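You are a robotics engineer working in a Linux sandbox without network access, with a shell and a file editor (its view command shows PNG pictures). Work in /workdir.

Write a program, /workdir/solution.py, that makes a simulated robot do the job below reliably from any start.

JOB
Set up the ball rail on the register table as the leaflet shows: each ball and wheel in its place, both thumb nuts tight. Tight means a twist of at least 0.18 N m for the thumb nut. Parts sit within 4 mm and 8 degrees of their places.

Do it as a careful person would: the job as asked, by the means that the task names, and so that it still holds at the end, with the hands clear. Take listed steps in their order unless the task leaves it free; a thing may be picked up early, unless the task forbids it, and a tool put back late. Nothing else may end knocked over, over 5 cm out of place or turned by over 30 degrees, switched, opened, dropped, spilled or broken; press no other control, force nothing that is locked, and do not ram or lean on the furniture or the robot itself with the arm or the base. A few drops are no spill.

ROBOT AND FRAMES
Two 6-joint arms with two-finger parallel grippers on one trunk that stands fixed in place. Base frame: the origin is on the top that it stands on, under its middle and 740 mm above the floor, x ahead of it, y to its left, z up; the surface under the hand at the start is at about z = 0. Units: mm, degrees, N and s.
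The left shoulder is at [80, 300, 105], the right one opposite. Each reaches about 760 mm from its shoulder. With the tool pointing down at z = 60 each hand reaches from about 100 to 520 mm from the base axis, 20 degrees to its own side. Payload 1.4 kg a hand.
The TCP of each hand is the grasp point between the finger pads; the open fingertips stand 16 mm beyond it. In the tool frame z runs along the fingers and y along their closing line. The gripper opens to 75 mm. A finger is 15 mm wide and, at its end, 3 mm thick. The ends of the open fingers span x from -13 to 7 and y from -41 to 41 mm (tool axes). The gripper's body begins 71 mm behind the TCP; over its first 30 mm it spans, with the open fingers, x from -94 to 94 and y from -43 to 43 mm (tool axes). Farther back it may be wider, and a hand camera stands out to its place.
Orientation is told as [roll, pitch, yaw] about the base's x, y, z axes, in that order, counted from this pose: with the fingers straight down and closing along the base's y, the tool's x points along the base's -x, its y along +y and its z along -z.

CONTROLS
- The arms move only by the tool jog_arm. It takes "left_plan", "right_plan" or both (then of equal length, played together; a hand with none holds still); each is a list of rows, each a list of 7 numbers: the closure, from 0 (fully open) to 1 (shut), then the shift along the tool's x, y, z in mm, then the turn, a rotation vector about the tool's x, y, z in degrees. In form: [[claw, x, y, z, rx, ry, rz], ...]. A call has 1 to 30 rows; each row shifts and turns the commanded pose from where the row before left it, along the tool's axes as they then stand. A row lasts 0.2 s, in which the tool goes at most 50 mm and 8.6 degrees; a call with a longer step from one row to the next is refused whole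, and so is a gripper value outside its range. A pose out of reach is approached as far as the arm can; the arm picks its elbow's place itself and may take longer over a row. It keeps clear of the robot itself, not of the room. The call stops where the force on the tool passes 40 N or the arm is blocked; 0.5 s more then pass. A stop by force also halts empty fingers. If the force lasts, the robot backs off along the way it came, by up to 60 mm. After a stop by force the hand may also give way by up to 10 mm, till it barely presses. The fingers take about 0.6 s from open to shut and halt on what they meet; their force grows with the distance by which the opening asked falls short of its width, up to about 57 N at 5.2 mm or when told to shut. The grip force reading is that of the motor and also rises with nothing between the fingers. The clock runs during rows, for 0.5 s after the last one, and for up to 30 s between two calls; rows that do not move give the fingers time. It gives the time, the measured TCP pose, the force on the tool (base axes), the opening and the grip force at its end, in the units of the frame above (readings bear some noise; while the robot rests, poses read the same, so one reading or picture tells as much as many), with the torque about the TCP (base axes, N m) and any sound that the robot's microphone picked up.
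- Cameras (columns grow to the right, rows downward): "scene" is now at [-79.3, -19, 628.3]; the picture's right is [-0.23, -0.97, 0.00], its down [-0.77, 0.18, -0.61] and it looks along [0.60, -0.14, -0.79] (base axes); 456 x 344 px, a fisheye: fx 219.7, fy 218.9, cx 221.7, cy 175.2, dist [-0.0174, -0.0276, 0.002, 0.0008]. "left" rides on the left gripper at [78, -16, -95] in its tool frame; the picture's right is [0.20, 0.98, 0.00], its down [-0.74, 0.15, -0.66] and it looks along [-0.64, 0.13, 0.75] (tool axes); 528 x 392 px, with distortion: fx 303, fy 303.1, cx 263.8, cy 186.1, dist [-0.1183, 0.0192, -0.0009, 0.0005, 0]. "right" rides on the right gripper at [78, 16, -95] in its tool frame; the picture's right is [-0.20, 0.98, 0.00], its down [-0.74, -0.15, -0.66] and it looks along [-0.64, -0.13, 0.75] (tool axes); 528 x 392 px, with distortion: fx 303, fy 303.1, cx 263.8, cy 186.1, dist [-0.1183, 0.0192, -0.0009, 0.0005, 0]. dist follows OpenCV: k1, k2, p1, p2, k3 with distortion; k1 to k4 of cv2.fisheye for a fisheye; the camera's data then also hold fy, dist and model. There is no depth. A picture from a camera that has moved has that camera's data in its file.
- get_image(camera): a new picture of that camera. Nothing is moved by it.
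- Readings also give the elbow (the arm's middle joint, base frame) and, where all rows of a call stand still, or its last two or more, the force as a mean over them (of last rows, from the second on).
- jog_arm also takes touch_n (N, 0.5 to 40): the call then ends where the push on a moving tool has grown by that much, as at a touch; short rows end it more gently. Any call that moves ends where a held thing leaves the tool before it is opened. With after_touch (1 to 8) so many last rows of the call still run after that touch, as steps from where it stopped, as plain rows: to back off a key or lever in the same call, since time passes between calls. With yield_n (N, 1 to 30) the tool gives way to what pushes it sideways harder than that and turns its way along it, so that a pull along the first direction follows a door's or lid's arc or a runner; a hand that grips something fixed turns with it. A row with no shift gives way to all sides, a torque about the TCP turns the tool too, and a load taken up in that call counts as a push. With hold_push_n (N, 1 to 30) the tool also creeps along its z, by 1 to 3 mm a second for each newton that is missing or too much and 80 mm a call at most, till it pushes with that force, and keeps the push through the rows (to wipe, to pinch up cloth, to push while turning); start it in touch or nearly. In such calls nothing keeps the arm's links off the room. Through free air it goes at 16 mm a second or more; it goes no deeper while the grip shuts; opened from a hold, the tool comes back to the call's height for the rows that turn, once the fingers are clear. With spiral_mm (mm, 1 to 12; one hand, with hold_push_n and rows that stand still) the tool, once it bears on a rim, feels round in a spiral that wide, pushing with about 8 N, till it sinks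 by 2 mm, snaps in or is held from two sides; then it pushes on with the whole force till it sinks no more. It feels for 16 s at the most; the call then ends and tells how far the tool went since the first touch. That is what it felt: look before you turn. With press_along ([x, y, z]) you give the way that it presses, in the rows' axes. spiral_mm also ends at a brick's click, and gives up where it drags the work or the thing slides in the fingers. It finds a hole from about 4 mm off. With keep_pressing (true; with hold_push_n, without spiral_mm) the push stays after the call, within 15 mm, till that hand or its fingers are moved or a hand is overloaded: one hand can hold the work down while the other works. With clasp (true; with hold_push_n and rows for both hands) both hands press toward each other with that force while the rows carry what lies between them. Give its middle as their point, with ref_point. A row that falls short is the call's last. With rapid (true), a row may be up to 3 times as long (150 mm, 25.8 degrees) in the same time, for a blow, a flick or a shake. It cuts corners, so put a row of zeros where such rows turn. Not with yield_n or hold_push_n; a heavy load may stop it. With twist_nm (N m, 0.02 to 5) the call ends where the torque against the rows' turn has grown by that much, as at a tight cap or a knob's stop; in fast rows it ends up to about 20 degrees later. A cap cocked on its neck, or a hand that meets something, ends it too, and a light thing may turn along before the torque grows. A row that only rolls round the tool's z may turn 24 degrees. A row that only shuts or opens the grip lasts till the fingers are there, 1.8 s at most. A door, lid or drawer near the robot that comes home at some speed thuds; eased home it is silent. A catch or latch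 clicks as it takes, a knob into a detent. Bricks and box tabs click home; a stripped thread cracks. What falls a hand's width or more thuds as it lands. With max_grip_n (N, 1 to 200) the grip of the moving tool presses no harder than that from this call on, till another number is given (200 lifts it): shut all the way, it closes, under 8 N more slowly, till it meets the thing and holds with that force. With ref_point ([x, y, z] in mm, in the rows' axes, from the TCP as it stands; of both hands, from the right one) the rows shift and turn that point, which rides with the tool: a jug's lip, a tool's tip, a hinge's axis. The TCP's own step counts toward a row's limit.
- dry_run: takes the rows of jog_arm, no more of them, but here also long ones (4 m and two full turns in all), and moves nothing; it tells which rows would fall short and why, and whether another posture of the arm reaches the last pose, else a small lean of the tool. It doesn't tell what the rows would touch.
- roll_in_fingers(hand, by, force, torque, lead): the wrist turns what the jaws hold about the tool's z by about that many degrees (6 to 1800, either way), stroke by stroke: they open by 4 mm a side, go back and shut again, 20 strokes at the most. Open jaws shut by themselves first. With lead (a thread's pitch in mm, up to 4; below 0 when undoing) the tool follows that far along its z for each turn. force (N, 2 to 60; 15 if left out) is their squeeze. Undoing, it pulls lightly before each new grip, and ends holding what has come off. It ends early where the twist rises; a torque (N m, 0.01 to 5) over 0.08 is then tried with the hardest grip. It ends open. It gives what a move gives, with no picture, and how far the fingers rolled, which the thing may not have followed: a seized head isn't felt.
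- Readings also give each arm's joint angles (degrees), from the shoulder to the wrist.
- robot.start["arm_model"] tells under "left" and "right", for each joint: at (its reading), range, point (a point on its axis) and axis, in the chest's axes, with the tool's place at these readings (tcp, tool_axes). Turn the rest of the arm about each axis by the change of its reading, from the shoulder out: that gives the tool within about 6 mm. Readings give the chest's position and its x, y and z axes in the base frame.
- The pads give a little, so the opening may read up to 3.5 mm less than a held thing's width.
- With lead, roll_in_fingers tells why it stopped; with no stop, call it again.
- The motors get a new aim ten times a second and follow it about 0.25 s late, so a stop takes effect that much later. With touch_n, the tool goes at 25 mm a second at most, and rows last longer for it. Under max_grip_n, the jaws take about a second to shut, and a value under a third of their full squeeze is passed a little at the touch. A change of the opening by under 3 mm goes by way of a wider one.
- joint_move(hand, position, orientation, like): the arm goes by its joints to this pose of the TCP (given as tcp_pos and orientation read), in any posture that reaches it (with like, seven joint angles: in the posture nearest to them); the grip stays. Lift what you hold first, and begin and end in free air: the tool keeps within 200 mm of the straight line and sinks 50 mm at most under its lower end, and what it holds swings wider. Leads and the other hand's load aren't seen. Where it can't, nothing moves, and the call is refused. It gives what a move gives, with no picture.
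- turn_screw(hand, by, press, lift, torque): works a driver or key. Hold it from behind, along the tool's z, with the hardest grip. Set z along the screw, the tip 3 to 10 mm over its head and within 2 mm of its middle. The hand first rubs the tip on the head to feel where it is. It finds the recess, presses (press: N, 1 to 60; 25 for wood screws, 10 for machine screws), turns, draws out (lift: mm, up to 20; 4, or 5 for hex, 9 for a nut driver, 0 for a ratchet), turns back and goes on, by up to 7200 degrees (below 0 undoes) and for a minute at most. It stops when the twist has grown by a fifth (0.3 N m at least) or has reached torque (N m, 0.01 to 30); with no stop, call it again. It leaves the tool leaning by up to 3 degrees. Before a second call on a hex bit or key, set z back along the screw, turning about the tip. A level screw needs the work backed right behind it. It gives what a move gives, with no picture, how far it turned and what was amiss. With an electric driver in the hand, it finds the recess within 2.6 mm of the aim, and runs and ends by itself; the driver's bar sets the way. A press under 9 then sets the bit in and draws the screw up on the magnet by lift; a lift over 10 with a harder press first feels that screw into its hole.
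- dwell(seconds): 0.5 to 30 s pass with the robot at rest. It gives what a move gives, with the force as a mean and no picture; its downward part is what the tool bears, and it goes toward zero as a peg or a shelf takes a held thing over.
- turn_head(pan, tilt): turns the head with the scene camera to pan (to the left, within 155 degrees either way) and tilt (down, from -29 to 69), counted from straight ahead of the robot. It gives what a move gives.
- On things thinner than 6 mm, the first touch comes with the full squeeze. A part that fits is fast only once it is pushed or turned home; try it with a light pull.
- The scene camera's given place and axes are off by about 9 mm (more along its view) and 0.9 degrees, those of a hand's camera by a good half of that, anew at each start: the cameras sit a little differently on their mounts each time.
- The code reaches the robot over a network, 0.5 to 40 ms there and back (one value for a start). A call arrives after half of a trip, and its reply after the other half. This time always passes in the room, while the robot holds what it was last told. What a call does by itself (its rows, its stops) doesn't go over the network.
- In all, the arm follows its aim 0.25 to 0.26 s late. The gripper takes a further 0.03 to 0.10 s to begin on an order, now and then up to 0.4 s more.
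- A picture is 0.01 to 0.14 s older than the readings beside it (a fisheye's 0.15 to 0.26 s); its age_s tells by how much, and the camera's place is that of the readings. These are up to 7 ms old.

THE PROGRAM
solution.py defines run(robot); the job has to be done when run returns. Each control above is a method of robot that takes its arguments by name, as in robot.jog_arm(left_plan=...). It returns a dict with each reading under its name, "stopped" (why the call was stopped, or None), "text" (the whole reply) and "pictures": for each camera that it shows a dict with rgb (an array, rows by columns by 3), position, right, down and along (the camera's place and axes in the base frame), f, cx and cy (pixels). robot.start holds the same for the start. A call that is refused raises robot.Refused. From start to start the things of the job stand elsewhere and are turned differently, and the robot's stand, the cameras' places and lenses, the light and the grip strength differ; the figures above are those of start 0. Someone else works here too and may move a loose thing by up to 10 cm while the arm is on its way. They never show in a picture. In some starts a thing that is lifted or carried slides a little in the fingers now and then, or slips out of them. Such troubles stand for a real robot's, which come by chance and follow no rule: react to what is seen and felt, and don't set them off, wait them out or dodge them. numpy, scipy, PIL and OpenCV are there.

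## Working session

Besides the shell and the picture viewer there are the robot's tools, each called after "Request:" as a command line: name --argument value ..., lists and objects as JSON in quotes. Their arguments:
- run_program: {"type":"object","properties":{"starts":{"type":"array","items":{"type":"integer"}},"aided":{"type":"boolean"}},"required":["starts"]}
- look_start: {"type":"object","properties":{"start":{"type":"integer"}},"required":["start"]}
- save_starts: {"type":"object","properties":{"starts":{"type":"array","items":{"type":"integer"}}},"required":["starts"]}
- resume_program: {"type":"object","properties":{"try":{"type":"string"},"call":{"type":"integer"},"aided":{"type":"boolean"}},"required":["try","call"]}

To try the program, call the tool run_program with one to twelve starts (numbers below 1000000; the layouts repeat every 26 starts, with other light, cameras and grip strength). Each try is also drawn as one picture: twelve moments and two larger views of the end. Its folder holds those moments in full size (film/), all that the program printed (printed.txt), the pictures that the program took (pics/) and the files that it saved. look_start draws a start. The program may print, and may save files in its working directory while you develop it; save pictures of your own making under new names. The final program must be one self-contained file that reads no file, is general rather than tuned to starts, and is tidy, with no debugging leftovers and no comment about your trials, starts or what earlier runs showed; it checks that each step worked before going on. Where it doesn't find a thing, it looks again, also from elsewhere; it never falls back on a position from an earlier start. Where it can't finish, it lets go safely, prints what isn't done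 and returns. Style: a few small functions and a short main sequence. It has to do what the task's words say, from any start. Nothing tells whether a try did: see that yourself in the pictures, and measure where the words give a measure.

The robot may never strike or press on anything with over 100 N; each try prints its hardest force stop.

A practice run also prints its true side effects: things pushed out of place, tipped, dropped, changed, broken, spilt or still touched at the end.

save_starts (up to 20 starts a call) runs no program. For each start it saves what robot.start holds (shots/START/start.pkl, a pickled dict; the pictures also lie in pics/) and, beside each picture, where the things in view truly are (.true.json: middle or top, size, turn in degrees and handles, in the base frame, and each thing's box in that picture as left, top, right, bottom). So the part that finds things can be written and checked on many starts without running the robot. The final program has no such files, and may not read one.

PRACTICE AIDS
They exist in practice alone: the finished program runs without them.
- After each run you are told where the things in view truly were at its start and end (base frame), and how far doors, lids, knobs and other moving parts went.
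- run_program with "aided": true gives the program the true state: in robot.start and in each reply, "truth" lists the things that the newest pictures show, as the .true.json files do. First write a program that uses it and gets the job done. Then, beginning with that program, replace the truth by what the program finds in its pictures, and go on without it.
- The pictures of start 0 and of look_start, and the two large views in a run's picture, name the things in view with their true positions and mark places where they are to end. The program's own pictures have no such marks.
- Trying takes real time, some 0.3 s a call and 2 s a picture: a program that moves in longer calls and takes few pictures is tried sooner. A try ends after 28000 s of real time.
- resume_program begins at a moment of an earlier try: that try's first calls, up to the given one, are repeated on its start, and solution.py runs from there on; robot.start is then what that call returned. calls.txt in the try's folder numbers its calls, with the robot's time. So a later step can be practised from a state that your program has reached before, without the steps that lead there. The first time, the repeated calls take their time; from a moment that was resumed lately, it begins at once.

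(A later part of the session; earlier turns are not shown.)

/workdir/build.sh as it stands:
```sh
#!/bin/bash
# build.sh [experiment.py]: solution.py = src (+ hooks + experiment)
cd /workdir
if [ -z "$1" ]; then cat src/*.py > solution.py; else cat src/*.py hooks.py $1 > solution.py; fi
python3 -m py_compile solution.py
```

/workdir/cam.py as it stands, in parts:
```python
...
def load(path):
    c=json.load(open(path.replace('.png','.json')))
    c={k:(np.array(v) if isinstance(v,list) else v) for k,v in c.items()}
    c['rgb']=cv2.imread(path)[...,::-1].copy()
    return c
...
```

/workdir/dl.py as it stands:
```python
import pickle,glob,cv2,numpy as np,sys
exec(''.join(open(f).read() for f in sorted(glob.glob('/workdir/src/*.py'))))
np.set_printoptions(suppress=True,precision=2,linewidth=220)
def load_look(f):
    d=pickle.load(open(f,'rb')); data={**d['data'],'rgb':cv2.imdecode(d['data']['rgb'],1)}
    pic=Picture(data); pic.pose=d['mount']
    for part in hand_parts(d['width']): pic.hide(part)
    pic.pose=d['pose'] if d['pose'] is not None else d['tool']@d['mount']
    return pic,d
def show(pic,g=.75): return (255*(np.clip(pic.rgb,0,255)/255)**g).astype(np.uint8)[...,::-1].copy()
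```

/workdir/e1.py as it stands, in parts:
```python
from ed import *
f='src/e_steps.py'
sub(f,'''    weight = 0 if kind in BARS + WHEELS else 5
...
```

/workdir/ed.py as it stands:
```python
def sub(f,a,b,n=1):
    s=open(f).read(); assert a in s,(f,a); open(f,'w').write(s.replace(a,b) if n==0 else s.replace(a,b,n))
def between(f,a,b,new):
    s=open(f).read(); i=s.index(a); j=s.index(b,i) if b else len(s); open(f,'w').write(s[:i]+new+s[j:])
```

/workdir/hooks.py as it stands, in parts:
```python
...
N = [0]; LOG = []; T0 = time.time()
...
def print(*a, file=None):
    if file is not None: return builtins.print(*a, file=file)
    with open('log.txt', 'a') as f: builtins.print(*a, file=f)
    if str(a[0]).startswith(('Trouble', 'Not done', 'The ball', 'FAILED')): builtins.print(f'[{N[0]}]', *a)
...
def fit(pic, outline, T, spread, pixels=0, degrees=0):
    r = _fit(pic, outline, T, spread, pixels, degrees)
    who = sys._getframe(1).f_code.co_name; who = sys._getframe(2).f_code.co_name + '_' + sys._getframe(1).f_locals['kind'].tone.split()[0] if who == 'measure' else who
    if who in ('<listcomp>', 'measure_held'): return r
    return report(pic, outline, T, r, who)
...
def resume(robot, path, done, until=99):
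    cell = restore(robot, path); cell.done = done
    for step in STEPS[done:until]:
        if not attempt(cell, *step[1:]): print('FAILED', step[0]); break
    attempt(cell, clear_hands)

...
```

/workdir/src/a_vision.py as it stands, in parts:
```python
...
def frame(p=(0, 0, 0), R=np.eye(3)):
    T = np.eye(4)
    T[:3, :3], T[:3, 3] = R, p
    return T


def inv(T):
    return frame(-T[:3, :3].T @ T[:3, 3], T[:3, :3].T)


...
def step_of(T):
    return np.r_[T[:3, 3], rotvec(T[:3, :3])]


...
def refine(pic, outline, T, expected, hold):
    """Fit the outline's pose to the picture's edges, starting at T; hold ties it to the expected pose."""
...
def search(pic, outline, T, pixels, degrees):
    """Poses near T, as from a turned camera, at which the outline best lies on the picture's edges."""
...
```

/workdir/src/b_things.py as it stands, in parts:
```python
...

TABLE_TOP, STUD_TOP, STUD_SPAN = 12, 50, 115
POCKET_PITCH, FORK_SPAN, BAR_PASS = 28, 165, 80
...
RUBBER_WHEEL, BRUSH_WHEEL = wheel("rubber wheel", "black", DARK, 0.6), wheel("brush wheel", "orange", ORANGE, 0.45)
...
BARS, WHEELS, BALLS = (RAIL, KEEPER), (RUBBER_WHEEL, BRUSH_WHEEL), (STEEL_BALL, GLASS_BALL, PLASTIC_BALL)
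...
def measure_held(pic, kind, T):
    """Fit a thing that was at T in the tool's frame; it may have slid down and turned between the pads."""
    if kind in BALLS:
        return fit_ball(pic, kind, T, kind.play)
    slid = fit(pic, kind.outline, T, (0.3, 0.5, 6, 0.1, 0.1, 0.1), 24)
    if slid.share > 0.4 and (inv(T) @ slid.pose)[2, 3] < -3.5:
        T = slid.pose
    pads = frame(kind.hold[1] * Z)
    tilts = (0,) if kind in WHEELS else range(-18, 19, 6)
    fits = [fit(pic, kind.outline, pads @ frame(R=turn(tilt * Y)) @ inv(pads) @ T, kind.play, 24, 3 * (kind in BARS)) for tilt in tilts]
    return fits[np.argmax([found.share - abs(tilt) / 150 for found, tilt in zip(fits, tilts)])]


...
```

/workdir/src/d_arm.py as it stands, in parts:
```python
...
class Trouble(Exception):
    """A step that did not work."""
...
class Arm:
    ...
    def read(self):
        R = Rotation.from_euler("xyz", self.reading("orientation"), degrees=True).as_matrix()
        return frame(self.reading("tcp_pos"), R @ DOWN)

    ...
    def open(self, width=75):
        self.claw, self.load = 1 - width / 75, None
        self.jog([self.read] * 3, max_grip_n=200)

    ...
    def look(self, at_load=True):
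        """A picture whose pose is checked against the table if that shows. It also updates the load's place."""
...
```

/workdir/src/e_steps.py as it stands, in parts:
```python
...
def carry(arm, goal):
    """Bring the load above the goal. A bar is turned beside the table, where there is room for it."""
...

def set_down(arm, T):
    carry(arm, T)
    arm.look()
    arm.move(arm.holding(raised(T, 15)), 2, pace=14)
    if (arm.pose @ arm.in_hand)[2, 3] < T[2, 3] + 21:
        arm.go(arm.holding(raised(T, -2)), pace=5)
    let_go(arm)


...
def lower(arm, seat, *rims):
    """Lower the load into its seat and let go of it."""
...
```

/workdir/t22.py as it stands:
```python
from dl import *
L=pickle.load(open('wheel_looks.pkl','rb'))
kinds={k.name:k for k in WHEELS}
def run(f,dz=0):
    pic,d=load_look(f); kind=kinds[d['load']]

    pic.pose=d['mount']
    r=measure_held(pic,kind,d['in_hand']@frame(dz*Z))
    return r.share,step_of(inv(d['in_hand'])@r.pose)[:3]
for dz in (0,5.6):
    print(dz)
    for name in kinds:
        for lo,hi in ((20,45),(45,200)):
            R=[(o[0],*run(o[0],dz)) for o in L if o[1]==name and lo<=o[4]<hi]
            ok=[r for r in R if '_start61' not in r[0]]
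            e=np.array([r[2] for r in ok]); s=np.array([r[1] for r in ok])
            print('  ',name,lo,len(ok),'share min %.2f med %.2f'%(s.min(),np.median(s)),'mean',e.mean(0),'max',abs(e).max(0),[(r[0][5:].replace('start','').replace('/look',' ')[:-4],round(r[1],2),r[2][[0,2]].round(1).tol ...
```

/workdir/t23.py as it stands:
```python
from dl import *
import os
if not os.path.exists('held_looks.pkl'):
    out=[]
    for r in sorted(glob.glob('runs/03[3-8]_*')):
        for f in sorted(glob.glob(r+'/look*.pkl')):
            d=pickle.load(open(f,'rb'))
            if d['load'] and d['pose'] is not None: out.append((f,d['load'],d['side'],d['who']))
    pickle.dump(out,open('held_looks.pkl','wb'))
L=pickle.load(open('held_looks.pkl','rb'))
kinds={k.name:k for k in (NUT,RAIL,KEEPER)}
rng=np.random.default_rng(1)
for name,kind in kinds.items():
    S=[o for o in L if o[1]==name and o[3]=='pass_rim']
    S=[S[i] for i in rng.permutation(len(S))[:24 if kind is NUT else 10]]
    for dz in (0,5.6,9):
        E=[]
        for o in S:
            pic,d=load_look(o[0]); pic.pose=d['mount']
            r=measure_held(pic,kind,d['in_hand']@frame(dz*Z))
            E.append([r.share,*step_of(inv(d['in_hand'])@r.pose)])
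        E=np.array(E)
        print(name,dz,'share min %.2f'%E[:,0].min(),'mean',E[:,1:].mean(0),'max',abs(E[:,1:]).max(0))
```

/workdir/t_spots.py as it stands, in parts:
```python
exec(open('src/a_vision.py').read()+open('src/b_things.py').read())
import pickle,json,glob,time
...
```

```bash
cd /workdir && cat > t25.py <<'EOF'
from dl import *
for f in ['035_start40/look459','035_start41/look339','035_start40/look462']:
    pic,d=load_look('runs/'+f+'.pkl'); pic.pose=d['mount']; kind=RUBBER_WHEEL
    T=d['in_hand']@frame(5.6*Z); hold=np.diag(1/np.square((0.3, 0.5, 6, 0.1, 0.1, 0.1)))
    for s in [T]+search(pic,kind.outline,T,24,0)+[T@frame(-k*Z) for k in (3,6,9)]:
        r=refine(pic,kind.outline,s,T,hold); print(f,step_of(inv(d['in_hand'])@s)[:3],'%.2f'%r.share,step_of(inv(d['in_hand'])@r.pose)[:3])
EOF
python3 t25.py
```

```text
035_start40/look459 [-0.  -0.   5.6] 0.59 [-0.   -0.    3.15]
035_start40/look459 [-1.66  0.39  3.8 ] 0.59 [ 0.   -0.01  3.15]
035_start40/look459 [1.76 0.42 7.47] 0.31 [0.02 0.19 8.72]
035_start40/look459 [ 5.   -7.98 12.88] 0.21 [ 0.01 -0.04 16.61]
035_start40/look459 [ 6.58  7.69 12.48] 0.59 [ 0.   -0.    3.17]
035_start40/look459 [  4.26 -11.2   12.84] 0.22 [ 0.01 -0.06 16.66]
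035_start40/look459 [ 0.  -0.   2.6] 0.60 [-0.   -0.    3.15]
035_start40/look459 [ 0.   0.  -0.4] 0.92 [ 0.02 -0.02 -0.03]
035_start40/look459 [ 0.  -0.  -3.4] 0.91 [ 0.   -0.04 -0.01]
035_start41/look339 [-0.   0.   5.6] 0.46 [-0.    0.16  2.67]
035_start41/look339 [-2.39 -1.34  3.79] 0.40 [-0.    0.14  2.69]
035_start41/look339 [-6.62 -0.42  0.41] 0.23 [-0.06 -0.5  -6.33]
035_start41/look339 [-9.86 -5.28 -1.3 ] 0.34 [ -0.03   0.17 -10.08]
035_start41/look339 [ 5.49 -0.27 10.5 ] 0.16 [ 0.05  0.41 12.34]
035_start41/look339 [  5.89 -11.57  12.87] 0.17 [ 0.08  0.53 14.98]
035_start41/look339 [-0.   0.   2.6] 0.46 [0.   0.16 2.66]
035_start41/look339 [ 0.  -0.  -0.4] 0.49 [-0.02 -0.02  0.31]
035_start41/look339 [ 0.  -0.  -3.4] 0.31 [-0.05 -0.36 -4.48]
035_start40/look462 [-0.  -0.   5.6] 0.27 [0.02 0.21 6.4 ]
035_start40/look462 [-4.64  0.25  0.85] 0.57 [-0.02 -0.09 -2.  ]
035_start40/look462 [-6.13 -6.99  0.63] 0.46 [-0.07 -0.34 -5.81]
035_start40/look462 [ 6.55  0.12 13.2 ] 0.42 [ 0.04  0.22 17.13]
035_start40/look462 [ -0.39 -10.07   7.16] 0.27 [0.02 0.21 6.39]
035_start40/look462 [ 7.05  3.37 13.42] 0.42 [ 0.04  0.24 17.14]
035_start40/look462 [ 0.  -0.   2.6] 0.75 [-0.03 -0.01  0.08]
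035_start40/look462 [ 0.   0.  -0.4] 0.75 [-0.02  0.    0.08]
035_start40/look462 [ 0.  -0.  -3.4] 0.56 [-0.02 -0.1  -2.01]
```

```bash
cd /workdir && python3 - <<'EOF'
from ed import *
sub('src/b_things.py','''    slid = fit(pic, kind.outline, T, (0.3, 0.5, 6, 0.1, 0.1, 0.1), 24)
    if slid.share > 0.4 and (inv(T) @ slid.pose)[2, 3] < -3.5:
''','''    slides = [fit(pic, kind.outline, T @ frame(-slide * Z), (0.3, 0.5, 3, 0.1, 0.1, 0.1)) for slide in range(0, 13, 3)]
    slid = max(slides, key=lambda found: found.share)
    if slid.share > 0.4 and (inv(T) @ slid.pose)[2, 3] < -2.5:
''')
sub('src/e_steps.py','''def set_down(arm, T):
    carry(arm, T)
    arm.look()
''','''def set_down(arm, T):
    carry(arm, T)
    arm.look()
    if arm.load in WHEELS:
        return lower(arm, T, STAND_TOP)
''')
EOF
sed -i 's/for dz in (0,5.6)/for dz in (0,2,5.6,9)/' t22.py; python3 t22.py | sed 's/np.float64//g' | cut -c1-200; sed -i 's/for dz in (0,5.6,9)/for dz in (0,2,5.6,9)/' t23.py; python3 t23.py; ls shots | head -3; python3 -c "
import json,glob
for t in json.load(open(glob.glob('shots/0/pics/*scene.true.json')[0])): print(t)" | cut -c1-200
```

```text
0
   rubber wheel 20 26 share min 0.50 med 0.71 mean [ 0.02 -0.05  0.03] max [0.11 0.18 0.14] [] | 61: [[0.0, 0.1]]
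   rubber wheel 45 27 share min 0.73 med 0.93 mean [ 0.01 -0.02 -0.  ] max [0.08 0.06 0.09] [] | 61: [[0.0, -0.0], [0.1, -0.1]]
   brush wheel 20 27 share min 0.68 med 0.76 mean [-0.05 -0.12  0.05] max [0.12 0.34 0.17] [] | 61: []
   brush wheel 45 26 share min 0.52 med 0.68 mean [-0.   -0.01 -0.  ] max [0.05 0.07 0.05] [] | 61: []
2
   rubber wheel 20 26 share min 0.38 med 0.52 mean [-0.67  0.09  1.42] max [0.87 0.44 1.84] [] | 61: [[-0.7, 1.4]]
   rubber wheel 45 27 share min 0.50 med 0.74 mean [-0.82  0.18  1.31] max [0.88 0.26 1.51] [] | 61: [[-0.9, 1.2], [-0.8, 1.3]]
   brush wheel 20 27 share min 0.67 med 0.80 mean [-0.67  0.09  1.53] max [0.79 0.29 1.75] [] | 61: []
   brush wheel 45 26 share min 0.43 med 0.63 mean [-0.58  0.2   1.69] max [0.72 0.26 1.9 ] [] | 61: []
5.6
   rubber wheel 20 26 share min 0.51 med 0.71 mean [-0.02 -0.08  0.14] max [0.32 0.63 1.5 ] [] | 61: [[-0.0, 0.1]]
   rubber wheel 45 27 share min 0.74 med 0.93 mean [ 0.01 -0.02 -0.  ] max [0.17 0.08 0.2 ] [] | 61: [[0.0, -0.0], [0.1, -0.2]]
   brush wheel 20 27 share min 0.70 med 0.78 mean [-0.2  -0.09  0.4 ] max [0.36 0.32 0.79] [] | 61: []
   brush wheel 45 26 share min 0.52 med 0.68 mean [-0.03 -0.    0.05] max [0.17 0.11 0.34] [] | 61: []
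9
   rubber wheel 20 26 share min 0.51 med 0.71 mean [-0.   -0.07  0.11] max [0.37 0.58 1.45] [] | 61: [[-0.0, 0.1]]
   rubber wheel 45 27 share min 0.73 med 0.93 mean [ 0.   -0.02  0.  ] max [0.18 0.08 0.2 ] [] | 61: [[0.0, -0.0], [0.1, -0.1]]
   brush wheel 20 27 share min 0.70 med 0.78 mean [-0.19 -0.09  0.38] max [0.35 0.3  0.83] [] | 61: []
   brush wheel 45 26 share min 0.52 med 0.68 mean [ 0.   -0.01 -0.01] max [0.2  0.13 0.53] [] | 61: []
thumb nut 0 share min 0.49 mean [-0.04 -0.01  0.06 -0.01 -0.03  0.  ] max [0.16 0.06 0.25 0.12 0.3  0.  ]
thumb nut 2 share min 0.48 mean [-0.26 -0.01  0.36 -0.01 -0.13  0.  ] max [0.4  0.1  0.63 0.13 0.44 0.  ]
thumb nut 5.6 share min 0.47 mean [-0.04 -0.01  0.05 -0.01 -0.03 -0.  ] max [0.19 0.06 0.27 0.13 0.28 0.  ]
thumb nut 9 share min 0.49 mean [-0.04 -0.01  0.06 -0.01 -0.03  0.  ] max [0.19 0.06 0.31 0.13 0.28 0.  ]
ball rail 0 share min 0.60 mean [-0.01  0.02  0.01  0.14  0.   -0.  ] max [0.03 0.05 0.04 0.31 0.03 0.01]
ball rail 2 share min 0.60 mean [-0.02  0.03  0.03  0.15  0.01 -0.  ] max [0.04 0.05 0.05 0.31 0.03 0.01]
ball rail 5.6 share min 0.60 mean [-0.01  0.02  0.02  0.14  0.01 -0.  ] max [0.04 0.05 0.05 0.31 0.03 0.01]
ball rail 9 share min 0.60 mean [-0.01  0.03  0.01  0.14  0.   -0.  ] max [0.05 0.05 0.05 0.31 0.03 0.01]
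keeper bar 0 share min 0.91 mean [ 0.   -0.01  0.   -0.11  0.    0.  ] max [0.01 0.01 0.03 0.25 0.01 0.  ]
keeper bar 2 share min 0.91 mean [-0.01 -0.01  0.01 -0.11  0.    0.  ] max [0.02 0.02 0.03 0.24 0.01 0.01]
keeper bar 5.6 share min 0.91 mean [ 0.   -0.   -0.   -0.11 -0.   -0.  ] max [0.01 0.01 0.03 0.26 0.01 0.  ]
keeper bar 9 share min 0.91 mean [-0.   -0.01  0.   -0.11 -0.    0.  ] max [0.03 0.01 0.03 0.23 0.01 0.  ]
0
1
10
time_s
things
```

```bash
cd /workdir && python3 - <<'EOF'
from ed import *
sub('src/b_things.py','TABLE_TOP, STUD_TOP, STUD_SPAN = 12, 50, 115','TABLE_TOP, STAND_TOP, STUD_TOP, STUD_SPAN = 12, 12, 50, 115')
EOF
grep checkpoint runs/038_start61/log.txt | tail -5; cat > x6.py <<'EOF'
def run(robot): resume(robot,'/workdir/runs/038_start61/cp_10.pkl',10)
EOF
./build.sh x6.py
```

```text
#### checkpoint 8 call 339 t=508.6 real=714
#### checkpoint 9 call 378 t=555.9 real=787
#### checkpoint 10 call 439 t=705.0 real=990
#### checkpoint 11 call 939 t=1323.5 real=1801
#### checkpoint 12 call 942 t=1327.1 real=1804
```

Request:
resume_program --try "038_start61" --call 439

```text
start 61: the program ran to its end; ended at 781 s after 62 calls; force stops 0; side effects: none; picture: runs/039_start61/film.png
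truly, at the start (base frame, mm): ball rail middle [354.0, -374.0, 13.0], turned -10.0 degrees; keeper bar middle [285.0, 240.0, 15.0], turned 0.0 degrees; steel ball middle [147.0, 125.0, 16.0], turned -90.0 degrees; glass ball middle [147.0, 167.0, 16.0], turned -90.0 degrees; rubber wheel middle [353.0, -241.0, 22.0], turned -90.0 degrees; brush wheel middle [353.0, -161.0, 22.0], turned -90.0 degrees; thumb nut middle [384.0, 180.0, 13.0], turned -144.0 degrees; thumb nut middle [352.0, 98.0, 13.0], turned -160.0 degrees; orange ink can middle [595.0, 285.0, 46.0], turned -80.0 degrees; colour strip middle [220.0, 375.0, 14.0], turned 0.0 degrees; post nut middle [345.0, 485.0, 12.0], turned -180.0 degrees; green ink can middle [585.0, 420.0, 46.0], turned -87.0 degrees; leaflet middle [515.0, -75.0, 133.0], turned -91.0 degrees; colour strip middle [220.0, 450.0, 14.0], turned 0.0 degrees; post nut middle [345.0, 550.0, 12.0], turned -180.0 degrees; colour strip middle [220.0, 525.0, 14.0], turned 0.0 degrees
truly, at the end (base frame, mm): ball rail middle [254.0, -40.0, 28.0], turned 90.0 degrees; keeper bar middle [254.0, -39.0, 35.0], turned -90.0 degrees; rubber wheel middle [254.0, 126.0, 34.0], turned -90.0 degrees; brush wheel middle [254.0, -205.0, 34.0], turned -90.0 degrees; thumb nut middle [255.0, 75.0, 51.0], turned 98.0 degrees; thumb nut middle [255.0, -155.0, 51.0], turned 110.0 degrees; colour strip middle [220.0, 375.0, 14.0], turned 0.0 degrees; colour strip middle [220.0, 450.0, 14.0], turned 0.0 degrees; post nut middle [345.0, 485.0, 12.0], turned -180.0 degrees; colour strip middle [220.0, 525.0, 14.0], turned 0.0 degrees; post nut middle [345.0, 550.0, 12.0], turned -180.0 degrees; front cover middle [220.0, 600.0, 14.0], turned 0.0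 degrees; green ink can middle [585.0, 420.0, 46.0], turned -87.0 degrees; orange ink can middle [595.0, 285.0, 46.0], turned -80.0 degrees; leaflet middle [515.0, -75.0, 133.0], turned -91.0 degrees
```

```bash
cd /workdir && cut -c1-170 runs/039_start61/log.txt | grep -v 'fit sight' | head -50
```

```text
   [441] fit examine_black n=74 share 0.91 step [ 1.15  0.79  0.02  0.62 -0.    0.12]
   [442] choose_grip ('right', 'rubber wheel', array([ 363.21, -238.85,   22.02]), 'lean 1 roll 79')
   [445] fit pick_black n=74 share 0.76 step [-0.73  0.5   0.    1.98 -0.    1.1 ]
   [451] fit held_black n=74 share 0.93 step [-0.53 -0.32 -0.15  0.09  0.    0.11]
   [454] lack (15.3, array([-0.2, -0.1, 15.3, -0.4,  0. , -0.1]))
   [454] lack (15.3, array([-0.2, -0.1, 15.3, -0.4,  0. , -0.1]))
   [458] lack (7.0, array([ 0.2, -1. ,  7. ,  0.3, -0.2, -0.1]))
   [459] wiggle ('rubber wheel', array([264.64, 126.33,  40.67]))
   [459] lack (6.7, array([-0.4, -0.7,  6.7,  0.2,  0.2,  0.1]))
   [459] lack (6.7, array([-0.4, -0.7,  6.7,  0.2,  0.2,  0.1]))
   [460] lack (6.7, array([-1.1, -0.5,  6.7,  0.8, -0.1,  0.2]))
   [463] lower 
   [465] fit in_place_black n=74 share 0.72 step [-0.38  0.04  0.22  0.35 -0.    1.32]
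   [465] in_place ('rubber wheel', True)
#### checkpoint 11 call 465 t=738.5 real=861
   [475] fit examine_orange n=74 share 0.92 step [ 0.31  1.89  0.25 -0.17 -0.   -0.05]
   [476] choose_grip ('right', 'brush wheel', array([ 362.11, -159.69,   22.25]), 'lean 0 roll 65')
   [479] fit pick_orange n=74 share 0.79 step [-0.24 -0.95 -0.24  1.69 -0.    1.06]
   [485] fit held_orange n=74 share 0.71 step [-0.01 -0.48 -3.65  0.06  0.    0.01]
   [489] lack (18.4, array([ 0.4,  0.1, 18.4, -0.1, -0. , -0.1]))
   [489] lack (18.4, array([ 0.4,  0.1, 18.4, -0.1, -0. , -0.1]))
   [492] lack (0.6, array([ 0.6, -0.4,  0.6,  0.1, -0.1,  0.2]))
   [492] lack (0.6, array([ 0.6, -0.4,  0.6,  0.1, -0.1,  0.2]))
   [492] lack (0.6, array([ 0.6, -0.4,  0.6,  0.1, -0.1,  0.2]))
   [493] lack (0.4, array([ 0.7, -0.4,  0.4,  0.2, -0.2,  0.2]))
   [496] lower 
   [498] fit in_place_orange n=74 share 0.82 step [-0.65  1.36  0.8   0.68 -0.    0.22]
   [498] in_place ('brush wheel', True)
#### checkpoint 12 call 498 t=776.7 real=917
#### checkpoint 13 call 501 t=780.9 real=922
```

```bash
cd /workdir && grep 'checkpoint 10' runs/038_start62/log.txt; cat > x6.py <<'EOF'
_pass = pass_rim
EVENTS = ['slide', 'trouble', 'slide', 'none', 'trouble', 'slide']
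def pass_rim(arm, seat, rim):
    if rim == 9.5 and EVENTS:
        e = EVENTS.pop(0); builtins.print(f'[{N[0]}] inject', e, arm.load.name)
        if e == 'slide': arm.in_hand = arm.in_hand @ frame(9 * Z)
        if e == 'trouble': raise Trouble('injected')
    return _pass(arm, seat, rim)
def run(robot): resume(robot,'/workdir/runs/038_start62/cp_10.pkl',10)
EOF
./build.sh x6.py
```

```text
#### checkpoint 10 call 423 t=715.5 real=984
```

Request:
resume_program --try "038_start62" --call 423

```text
start 62: the program ran to its end; ended at 962 s after 204 calls; force stops 0; side effects: none; picture: runs/040_start62/film.png
truly, at the start (base frame, mm): ball rail middle [387.0, -353.0, 13.0], turned 6.0 degrees; keeper bar middle [285.0, 240.0, 15.0], turned 0.0 degrees; rubber wheel middle [353.0, -241.0, 22.0], turned -90.0 degrees; brush wheel middle [353.0, -161.0, 22.0], turned -90.0 degrees; thumb nut middle [373.0, 173.0, 13.0], turned -144.0 degrees; thumb nut middle [353.0, 60.0, 13.0], turned -176.0 degrees; orange ink can middle [595.0, 285.0, 46.0], turned -80.0 degrees; colour strip middle [220.0, 375.0, 14.0], turned 0.0 degrees; post nut middle [345.0, 485.0, 12.0], turned -180.0 degrees; green ink can middle [585.0, 420.0, 46.0], turned -87.0 degrees; leaflet middle [514.0, -87.0, 133.0], turned -88.0 degrees; colour strip middle [220.0, 525.0, 14.0], turned 0.0 degrees; front cover middle [220.0, 600.0, 14.0], turned 0.0 degrees
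truly, at the end (base frame, mm): ball rail middle [254.0, -40.0, 28.0], turned 90.0 degrees; keeper bar middle [254.0, -40.0, 35.0], turned -90.0 degrees; rubber wheel middle [255.0, 125.0, 34.0], turned -90.0 degrees; brush wheel middle [256.0, -206.0, 34.0], turned -90.0 degrees; thumb nut middle [255.0, 75.0, 51.0], turned 124.0 degrees; thumb nut middle [255.0, -155.0, 51.0], turned 118.0 degrees; colour strip middle [220.0, 375.0, 14.0], turned 0.0 degrees; colour strip middle [220.0, 450.0, 14.0], turned 0.0 degrees; post nut middle [345.0, 485.0, 12.0], turned -180.0 degrees; post nut middle [345.0, 550.0, 12.0], turned -180.0 degrees; green ink can middle [585.0, 420.0, 46.0], turned -87.0 degrees; orange ink can middle [595.0, 285.0, 46.0], turned -80.0 degrees; leaflet middle [514.0, -87.0, 133.0], turned -88.0 degrees
[440] inject slide rubber wheel
[459] inject trouble rubber wheel
[459] Trouble: injected
[506] inject slide rubber wheel
[521] inject none rubber wheel
[533] inject trouble rubber wheel
[533] Trouble: injected
[567] inject slide rubber wheel
```

```bash
cd /workdir && grep -E 'lack|held_|Trouble|in_place \(|lower' runs/040_start62/log.txt | sed 's/array//; s/  */ /g' | cut -c1-90 | uniq | head -90
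```

```text
 [425] fit examine_black n=74 share 0.88 step [ 0.22 0.21 -0.01 0.71 -0. -0.28]
 [429] fit pick_black n=74 share 0.71 step [ 0.58 0.38 0.15 1.43 -0. 1.68]
 [436] fit held_black n=74 share 0.95 step [-0.51 -0.6 -0.23 -0.01 0. 0.22]
 [440] lack (17.7, ([ 0.1, 0. , 17.7, -0.3, 0. , -0.1]))
 [448] lack (11.4, ([-0.7, -0.7, 11.4, 0.2, -0. , 0. ]))
 [449] lack (11.0, ([-0.9, -0.4, 11. , -0.3, 0.1, 0.3]))
 [452] fit held_black n=74 share 0.75 step [-0.12 -0.03 -8.82 -0.07 -0. 0.03]
 [459] lack (15.7, ([-0.6, -0.1, 15.7, -0.4, 0.2, -0.2]))
Trouble: injected
 [462] fit held_black n=74 share 0.96 step [-0.08 0.08 0.08 0.03 0. -0.03]
 [468] lack (11.5, ([ 1.4, -0.6, 11.4, 0.1, -0.5, -0.4]))
 [469] lack (11.7, ([ 1.4, 0. , 11.7, -0.2, -1. , 0.1]))
 [472] fit held_black n=74 share 0.92 step [-0.12 0.03 0.02 -0.02 0. 0.01]
 [478] lack (4.3, ([ 0.8, 0.5, 4.3, 0.2, -0.3, -0.2]))
 [478] lack (4.3, ([ 0.2, 2.6, 4.3, 0.2, -0.3, -0.2]))
 [479] lack (0.4, ([ 0.3, 2.6, 0.4, 0.1, -0.3, -0.2]))
 [481] lower 
 [487] fit in_place_black n=74 share 0.31 step [-2.25 6.12 0.12 -0.58 0. -0.91]
 [487] in_place ('rubber wheel', False)
 [490] fit examine_black n=74 share 0.89 step [ 0.12 0.06 -0.18 0.79 -0. 0.77]
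 [494] fit pick_black n=74 share 0.74 step [-0.53 -0.04 0.09 1.41 -0. 2.07]
 [501] fit held_black n=74 share 0.95 step [-0.29 -0.29 -0.02 0.06 0. 0.1 ]
 [506] lack (14.2, ([-0.1, 0.2, 14.2, -0.5, 0.3, 0.1]))
 [512] lack (11.9, ([-0.3, -1. , 11.9, -0. , -0.1, -0.1]))
 [513] lack (11.8, ([-1.1, -0.5, 11.8, -0.1, 0.1, 0.2]))
 [516] fit held_black n=74 share 0.71 step [-0.13 -0.19 -8.79 -0.01 0. 0.01]
 [521] lack (16.7, ([-0.8, -1.1, 16.7, -0.5, -0.1, -0.2]))
 [526] lack (10.8, ([-1. , 0.4, 10.8, 0.7, -0.5, -0.1]))
 [527] lack (11.0, ([ 0.2, -0.4, 11. , 0.5, -0.4, -0.1]))
 [527] lack (11.0, ([-0.3, 1.7, 11. , 0.5, -0.4, -0.1]))
 [530] fit held_black n=74 share 0.78 step [ 0.08 -0.05 -6.01 0.06 -0. -0.01]
 [533] lack (17.2, ([-0.2, 0.5, 17.2, -0.1, -0.2, -0.1]))
Trouble: injected
 [536] fit held_black n=74 share 0.89 step [ 0.04 0.03 0.01 0.04 0. -0.01]
 [540] lack (6.9, ([ 0.3, 0. , 6.9, 0.2, -0.4, -0.1]))
 [541] lack (2.8, ([ 0.3, 0.1, 2.8, 0.2, -0.5, -0.5]))
 [543] lower 
 [549] fit in_place_black n=74 share 0.30 step [-2.68 1.47 0.01 0.19 0. 0.97]
 [549] in_place ('rubber wheel', False)
 [552] fit examine_black n=74 share 0.90 step [-0.61 0.45 0.1 0.67 -0. -0.41]
 [556] fit pick_black n=74 share 0.73 step [-1.08 0.07 0.13 1.15 -0. 2.29]
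 [562] fit held_black n=74 share 0.77 step [ 0.36 -0.23 0.28 0.08 -0. 0.06]
 [567] lack (19.8, ([ 0.1, 0.1, 19.8, 0.1, -0.1, 0.2]))
 [572] lack (11.8, ([-0.5, -1.7, 11.8, 0.5, -0.2, -0.2]))
 [573] lack (11.6, ([-1.3, -1.3, 11.6, 0.7, 0.4, 0.1]))
 [577] fit held_black n=74 share 0.69 step [-0.12 -0.13 -8.81 -0.01 0. 0.01]
 [584] lack (17.5, ([ 0.2, -1.4, 17.5, -0.4, 0.4, 0. ]))
 [589] lack (9.2, ([-0.4, 0.3, 9.2, -0.1, -0.1, 0. ]))
 [590] lack (3.9, ([-0.5, -0.5, 3.9, -0.4, -0. , 0.3]))
 [590] lack (3.9, ([ 1.2, -1.6, 3.9, -0.4, -0. , 0.3]))
 [591] lack (3.8, ([ 1.2, -1.5, 3.8, -0.2, -0.2, 0.2]))
 [594] lower 
 [596] fit in_place_black n=74 share 0.73 step [ 0.12 -0.74 0.12 0.17 -0. 0.79]
 [596] in_place ('rubber wheel', True)
 [608] fit held_orange n=74 share 0.68 step [ 0.24 -0.1 0.12 0.03 -0. 0.05]
 [615] lack (19.8, ([-0. , -1. , 19.8, -0.1, 0.3, 0.2]))
 [618] lack (1.4, ([ 0.3, -0.8, 1.4, -0. , -0.1, 0.1]))
 [619] lack (0.6, ([ 0.2, -0.8, 0.6, 0.1, -0.2, 0.1]))
 [622] lower 
 [624] in_place ('brush wheel', True)
```

```bash
cd /workdir && python3 - <<'EOF'
import glob,re,numpy as np
for d in sorted(glob.glob('runs/03[58]_start*')):
    t=open(d+'/log.txt').read(); out=[]
    for m in re.finditer(r'fit held_(black|orange) n=74 share (\S+) step \[(.*?)\](.*?)lower',t,re.S):
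        v=np.array(m[3].split(),float); L=re.findall(r'lack \((\S+), array\(\[(.*?)\]',m[4])
        if L: out.append(f'{m[1]} step {v[[0,2]].round(1)} lack {L[-1][0]} wig {m[4].count("wiggle")}')
    print(d[5:],' | '.join(out))
EOF
```

```text
035_start26 black step [-0.1  0.5] lack 3.2 wig 0 | orange step [-0.4 -0.7] lack 0.4 wig 0
035_start29 black step [-2.1  0.7] lack 3.0 wig 0 | orange step [-1.3  0.7] lack 2.6 wig 0
035_start36 black step [-3.  3.] lack 4.5 wig 1 | orange step [-0.3  0.5] lack 1.5 wig 1
035_start39 black step [-1.6  1.1] lack 1.5 wig 0 | orange step [-1.3  0.1] lack 1.2 wig 0
035_start40 black step [-1.5  0.9] lack 3.2 wig 0 | orange step [-0.8  0.8] lack 1.7 wig 0
035_start41 black step [0.3 1. ] lack 1.8 wig 0 | orange step [-1.  -0.2] lack 2.1 wig 0
035_start42 black step [-0.9  0.7] lack 3.2 wig 0 | orange step [-0.9  0.4] lack 1.6 wig 0
035_start43 black step [-1.2  0.6] lack 2.7 wig 0 | orange step [-1.1  0.8] lack 0.4 wig 0
035_start44 black step [-0.2  0.4] lack 1.3 wig 0 | orange step [-0.8 -0.4] lack 0.2 wig 0
035_start45 black step [-1.7  0.5] lack 2.0 wig 0 | orange step [-1.4  0.3] lack 0.5 wig 0
038_start57 black step [-1.3  1.4] lack 4.4 wig 0 | orange step [-0.9  0. ] lack 0.6 wig 0
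038_start58 black step [-0.7  0.3] lack 3.9 wig 1 | orange step [-0.9 -0.2] lack 1.3 wig 0
038_start59 black step [0.1 0.5] lack 3.2 wig 0 | orange step [-1.1 -0. ] lack 0.5 wig 0
038_start60 black step [-0.3  0.6] lack 4.4 wig 1 | orange step [-0.1  0. ] lack 1.1 wig 0
038_start61 
038_start62 black step [-0.6  0.2] lack 2.5 wig 0 | orange step [ 0.2 -0.4] lack 0.5 wig 0
038_start64 black step [-1.6  1.5] lack 3.2 wig 0 | orange step [-1.8  1.4] lack 3.0 wig 0
038_start65 black step [ 0.6 -1.6] lack -0.2 wig 0 | orange step [-1.1  1.1] lack 2.7 wig 0
038_start66 black step [-1.8  0.3] lack 3.9 wig 0 | orange step [-1.3 -0.5] lack -0.1 wig 0
038_start67 black step [0.2 0.4] lack 2.2 wig 1 | orange step [-0.6 -0.3] lack 0.5 wig 0
038_start68 black step [-0.4  0.5] lack 2.0 wig 0 | orange step [ 0.  -0.1] lack -0.0 wig 0
038_start69 black step [-2.   1.1] lack 1.4 wig 0 | orange step [-0.8  1.3] lack 1.8 wig 0
```

```bash
cd /workdir && rm -rf src_bak6 && cp -r src src_bak6 && ./build.sh x0.py && df -h . | tail -1
```

```text
/dev/vda        252G   14G   69G  17% /
```

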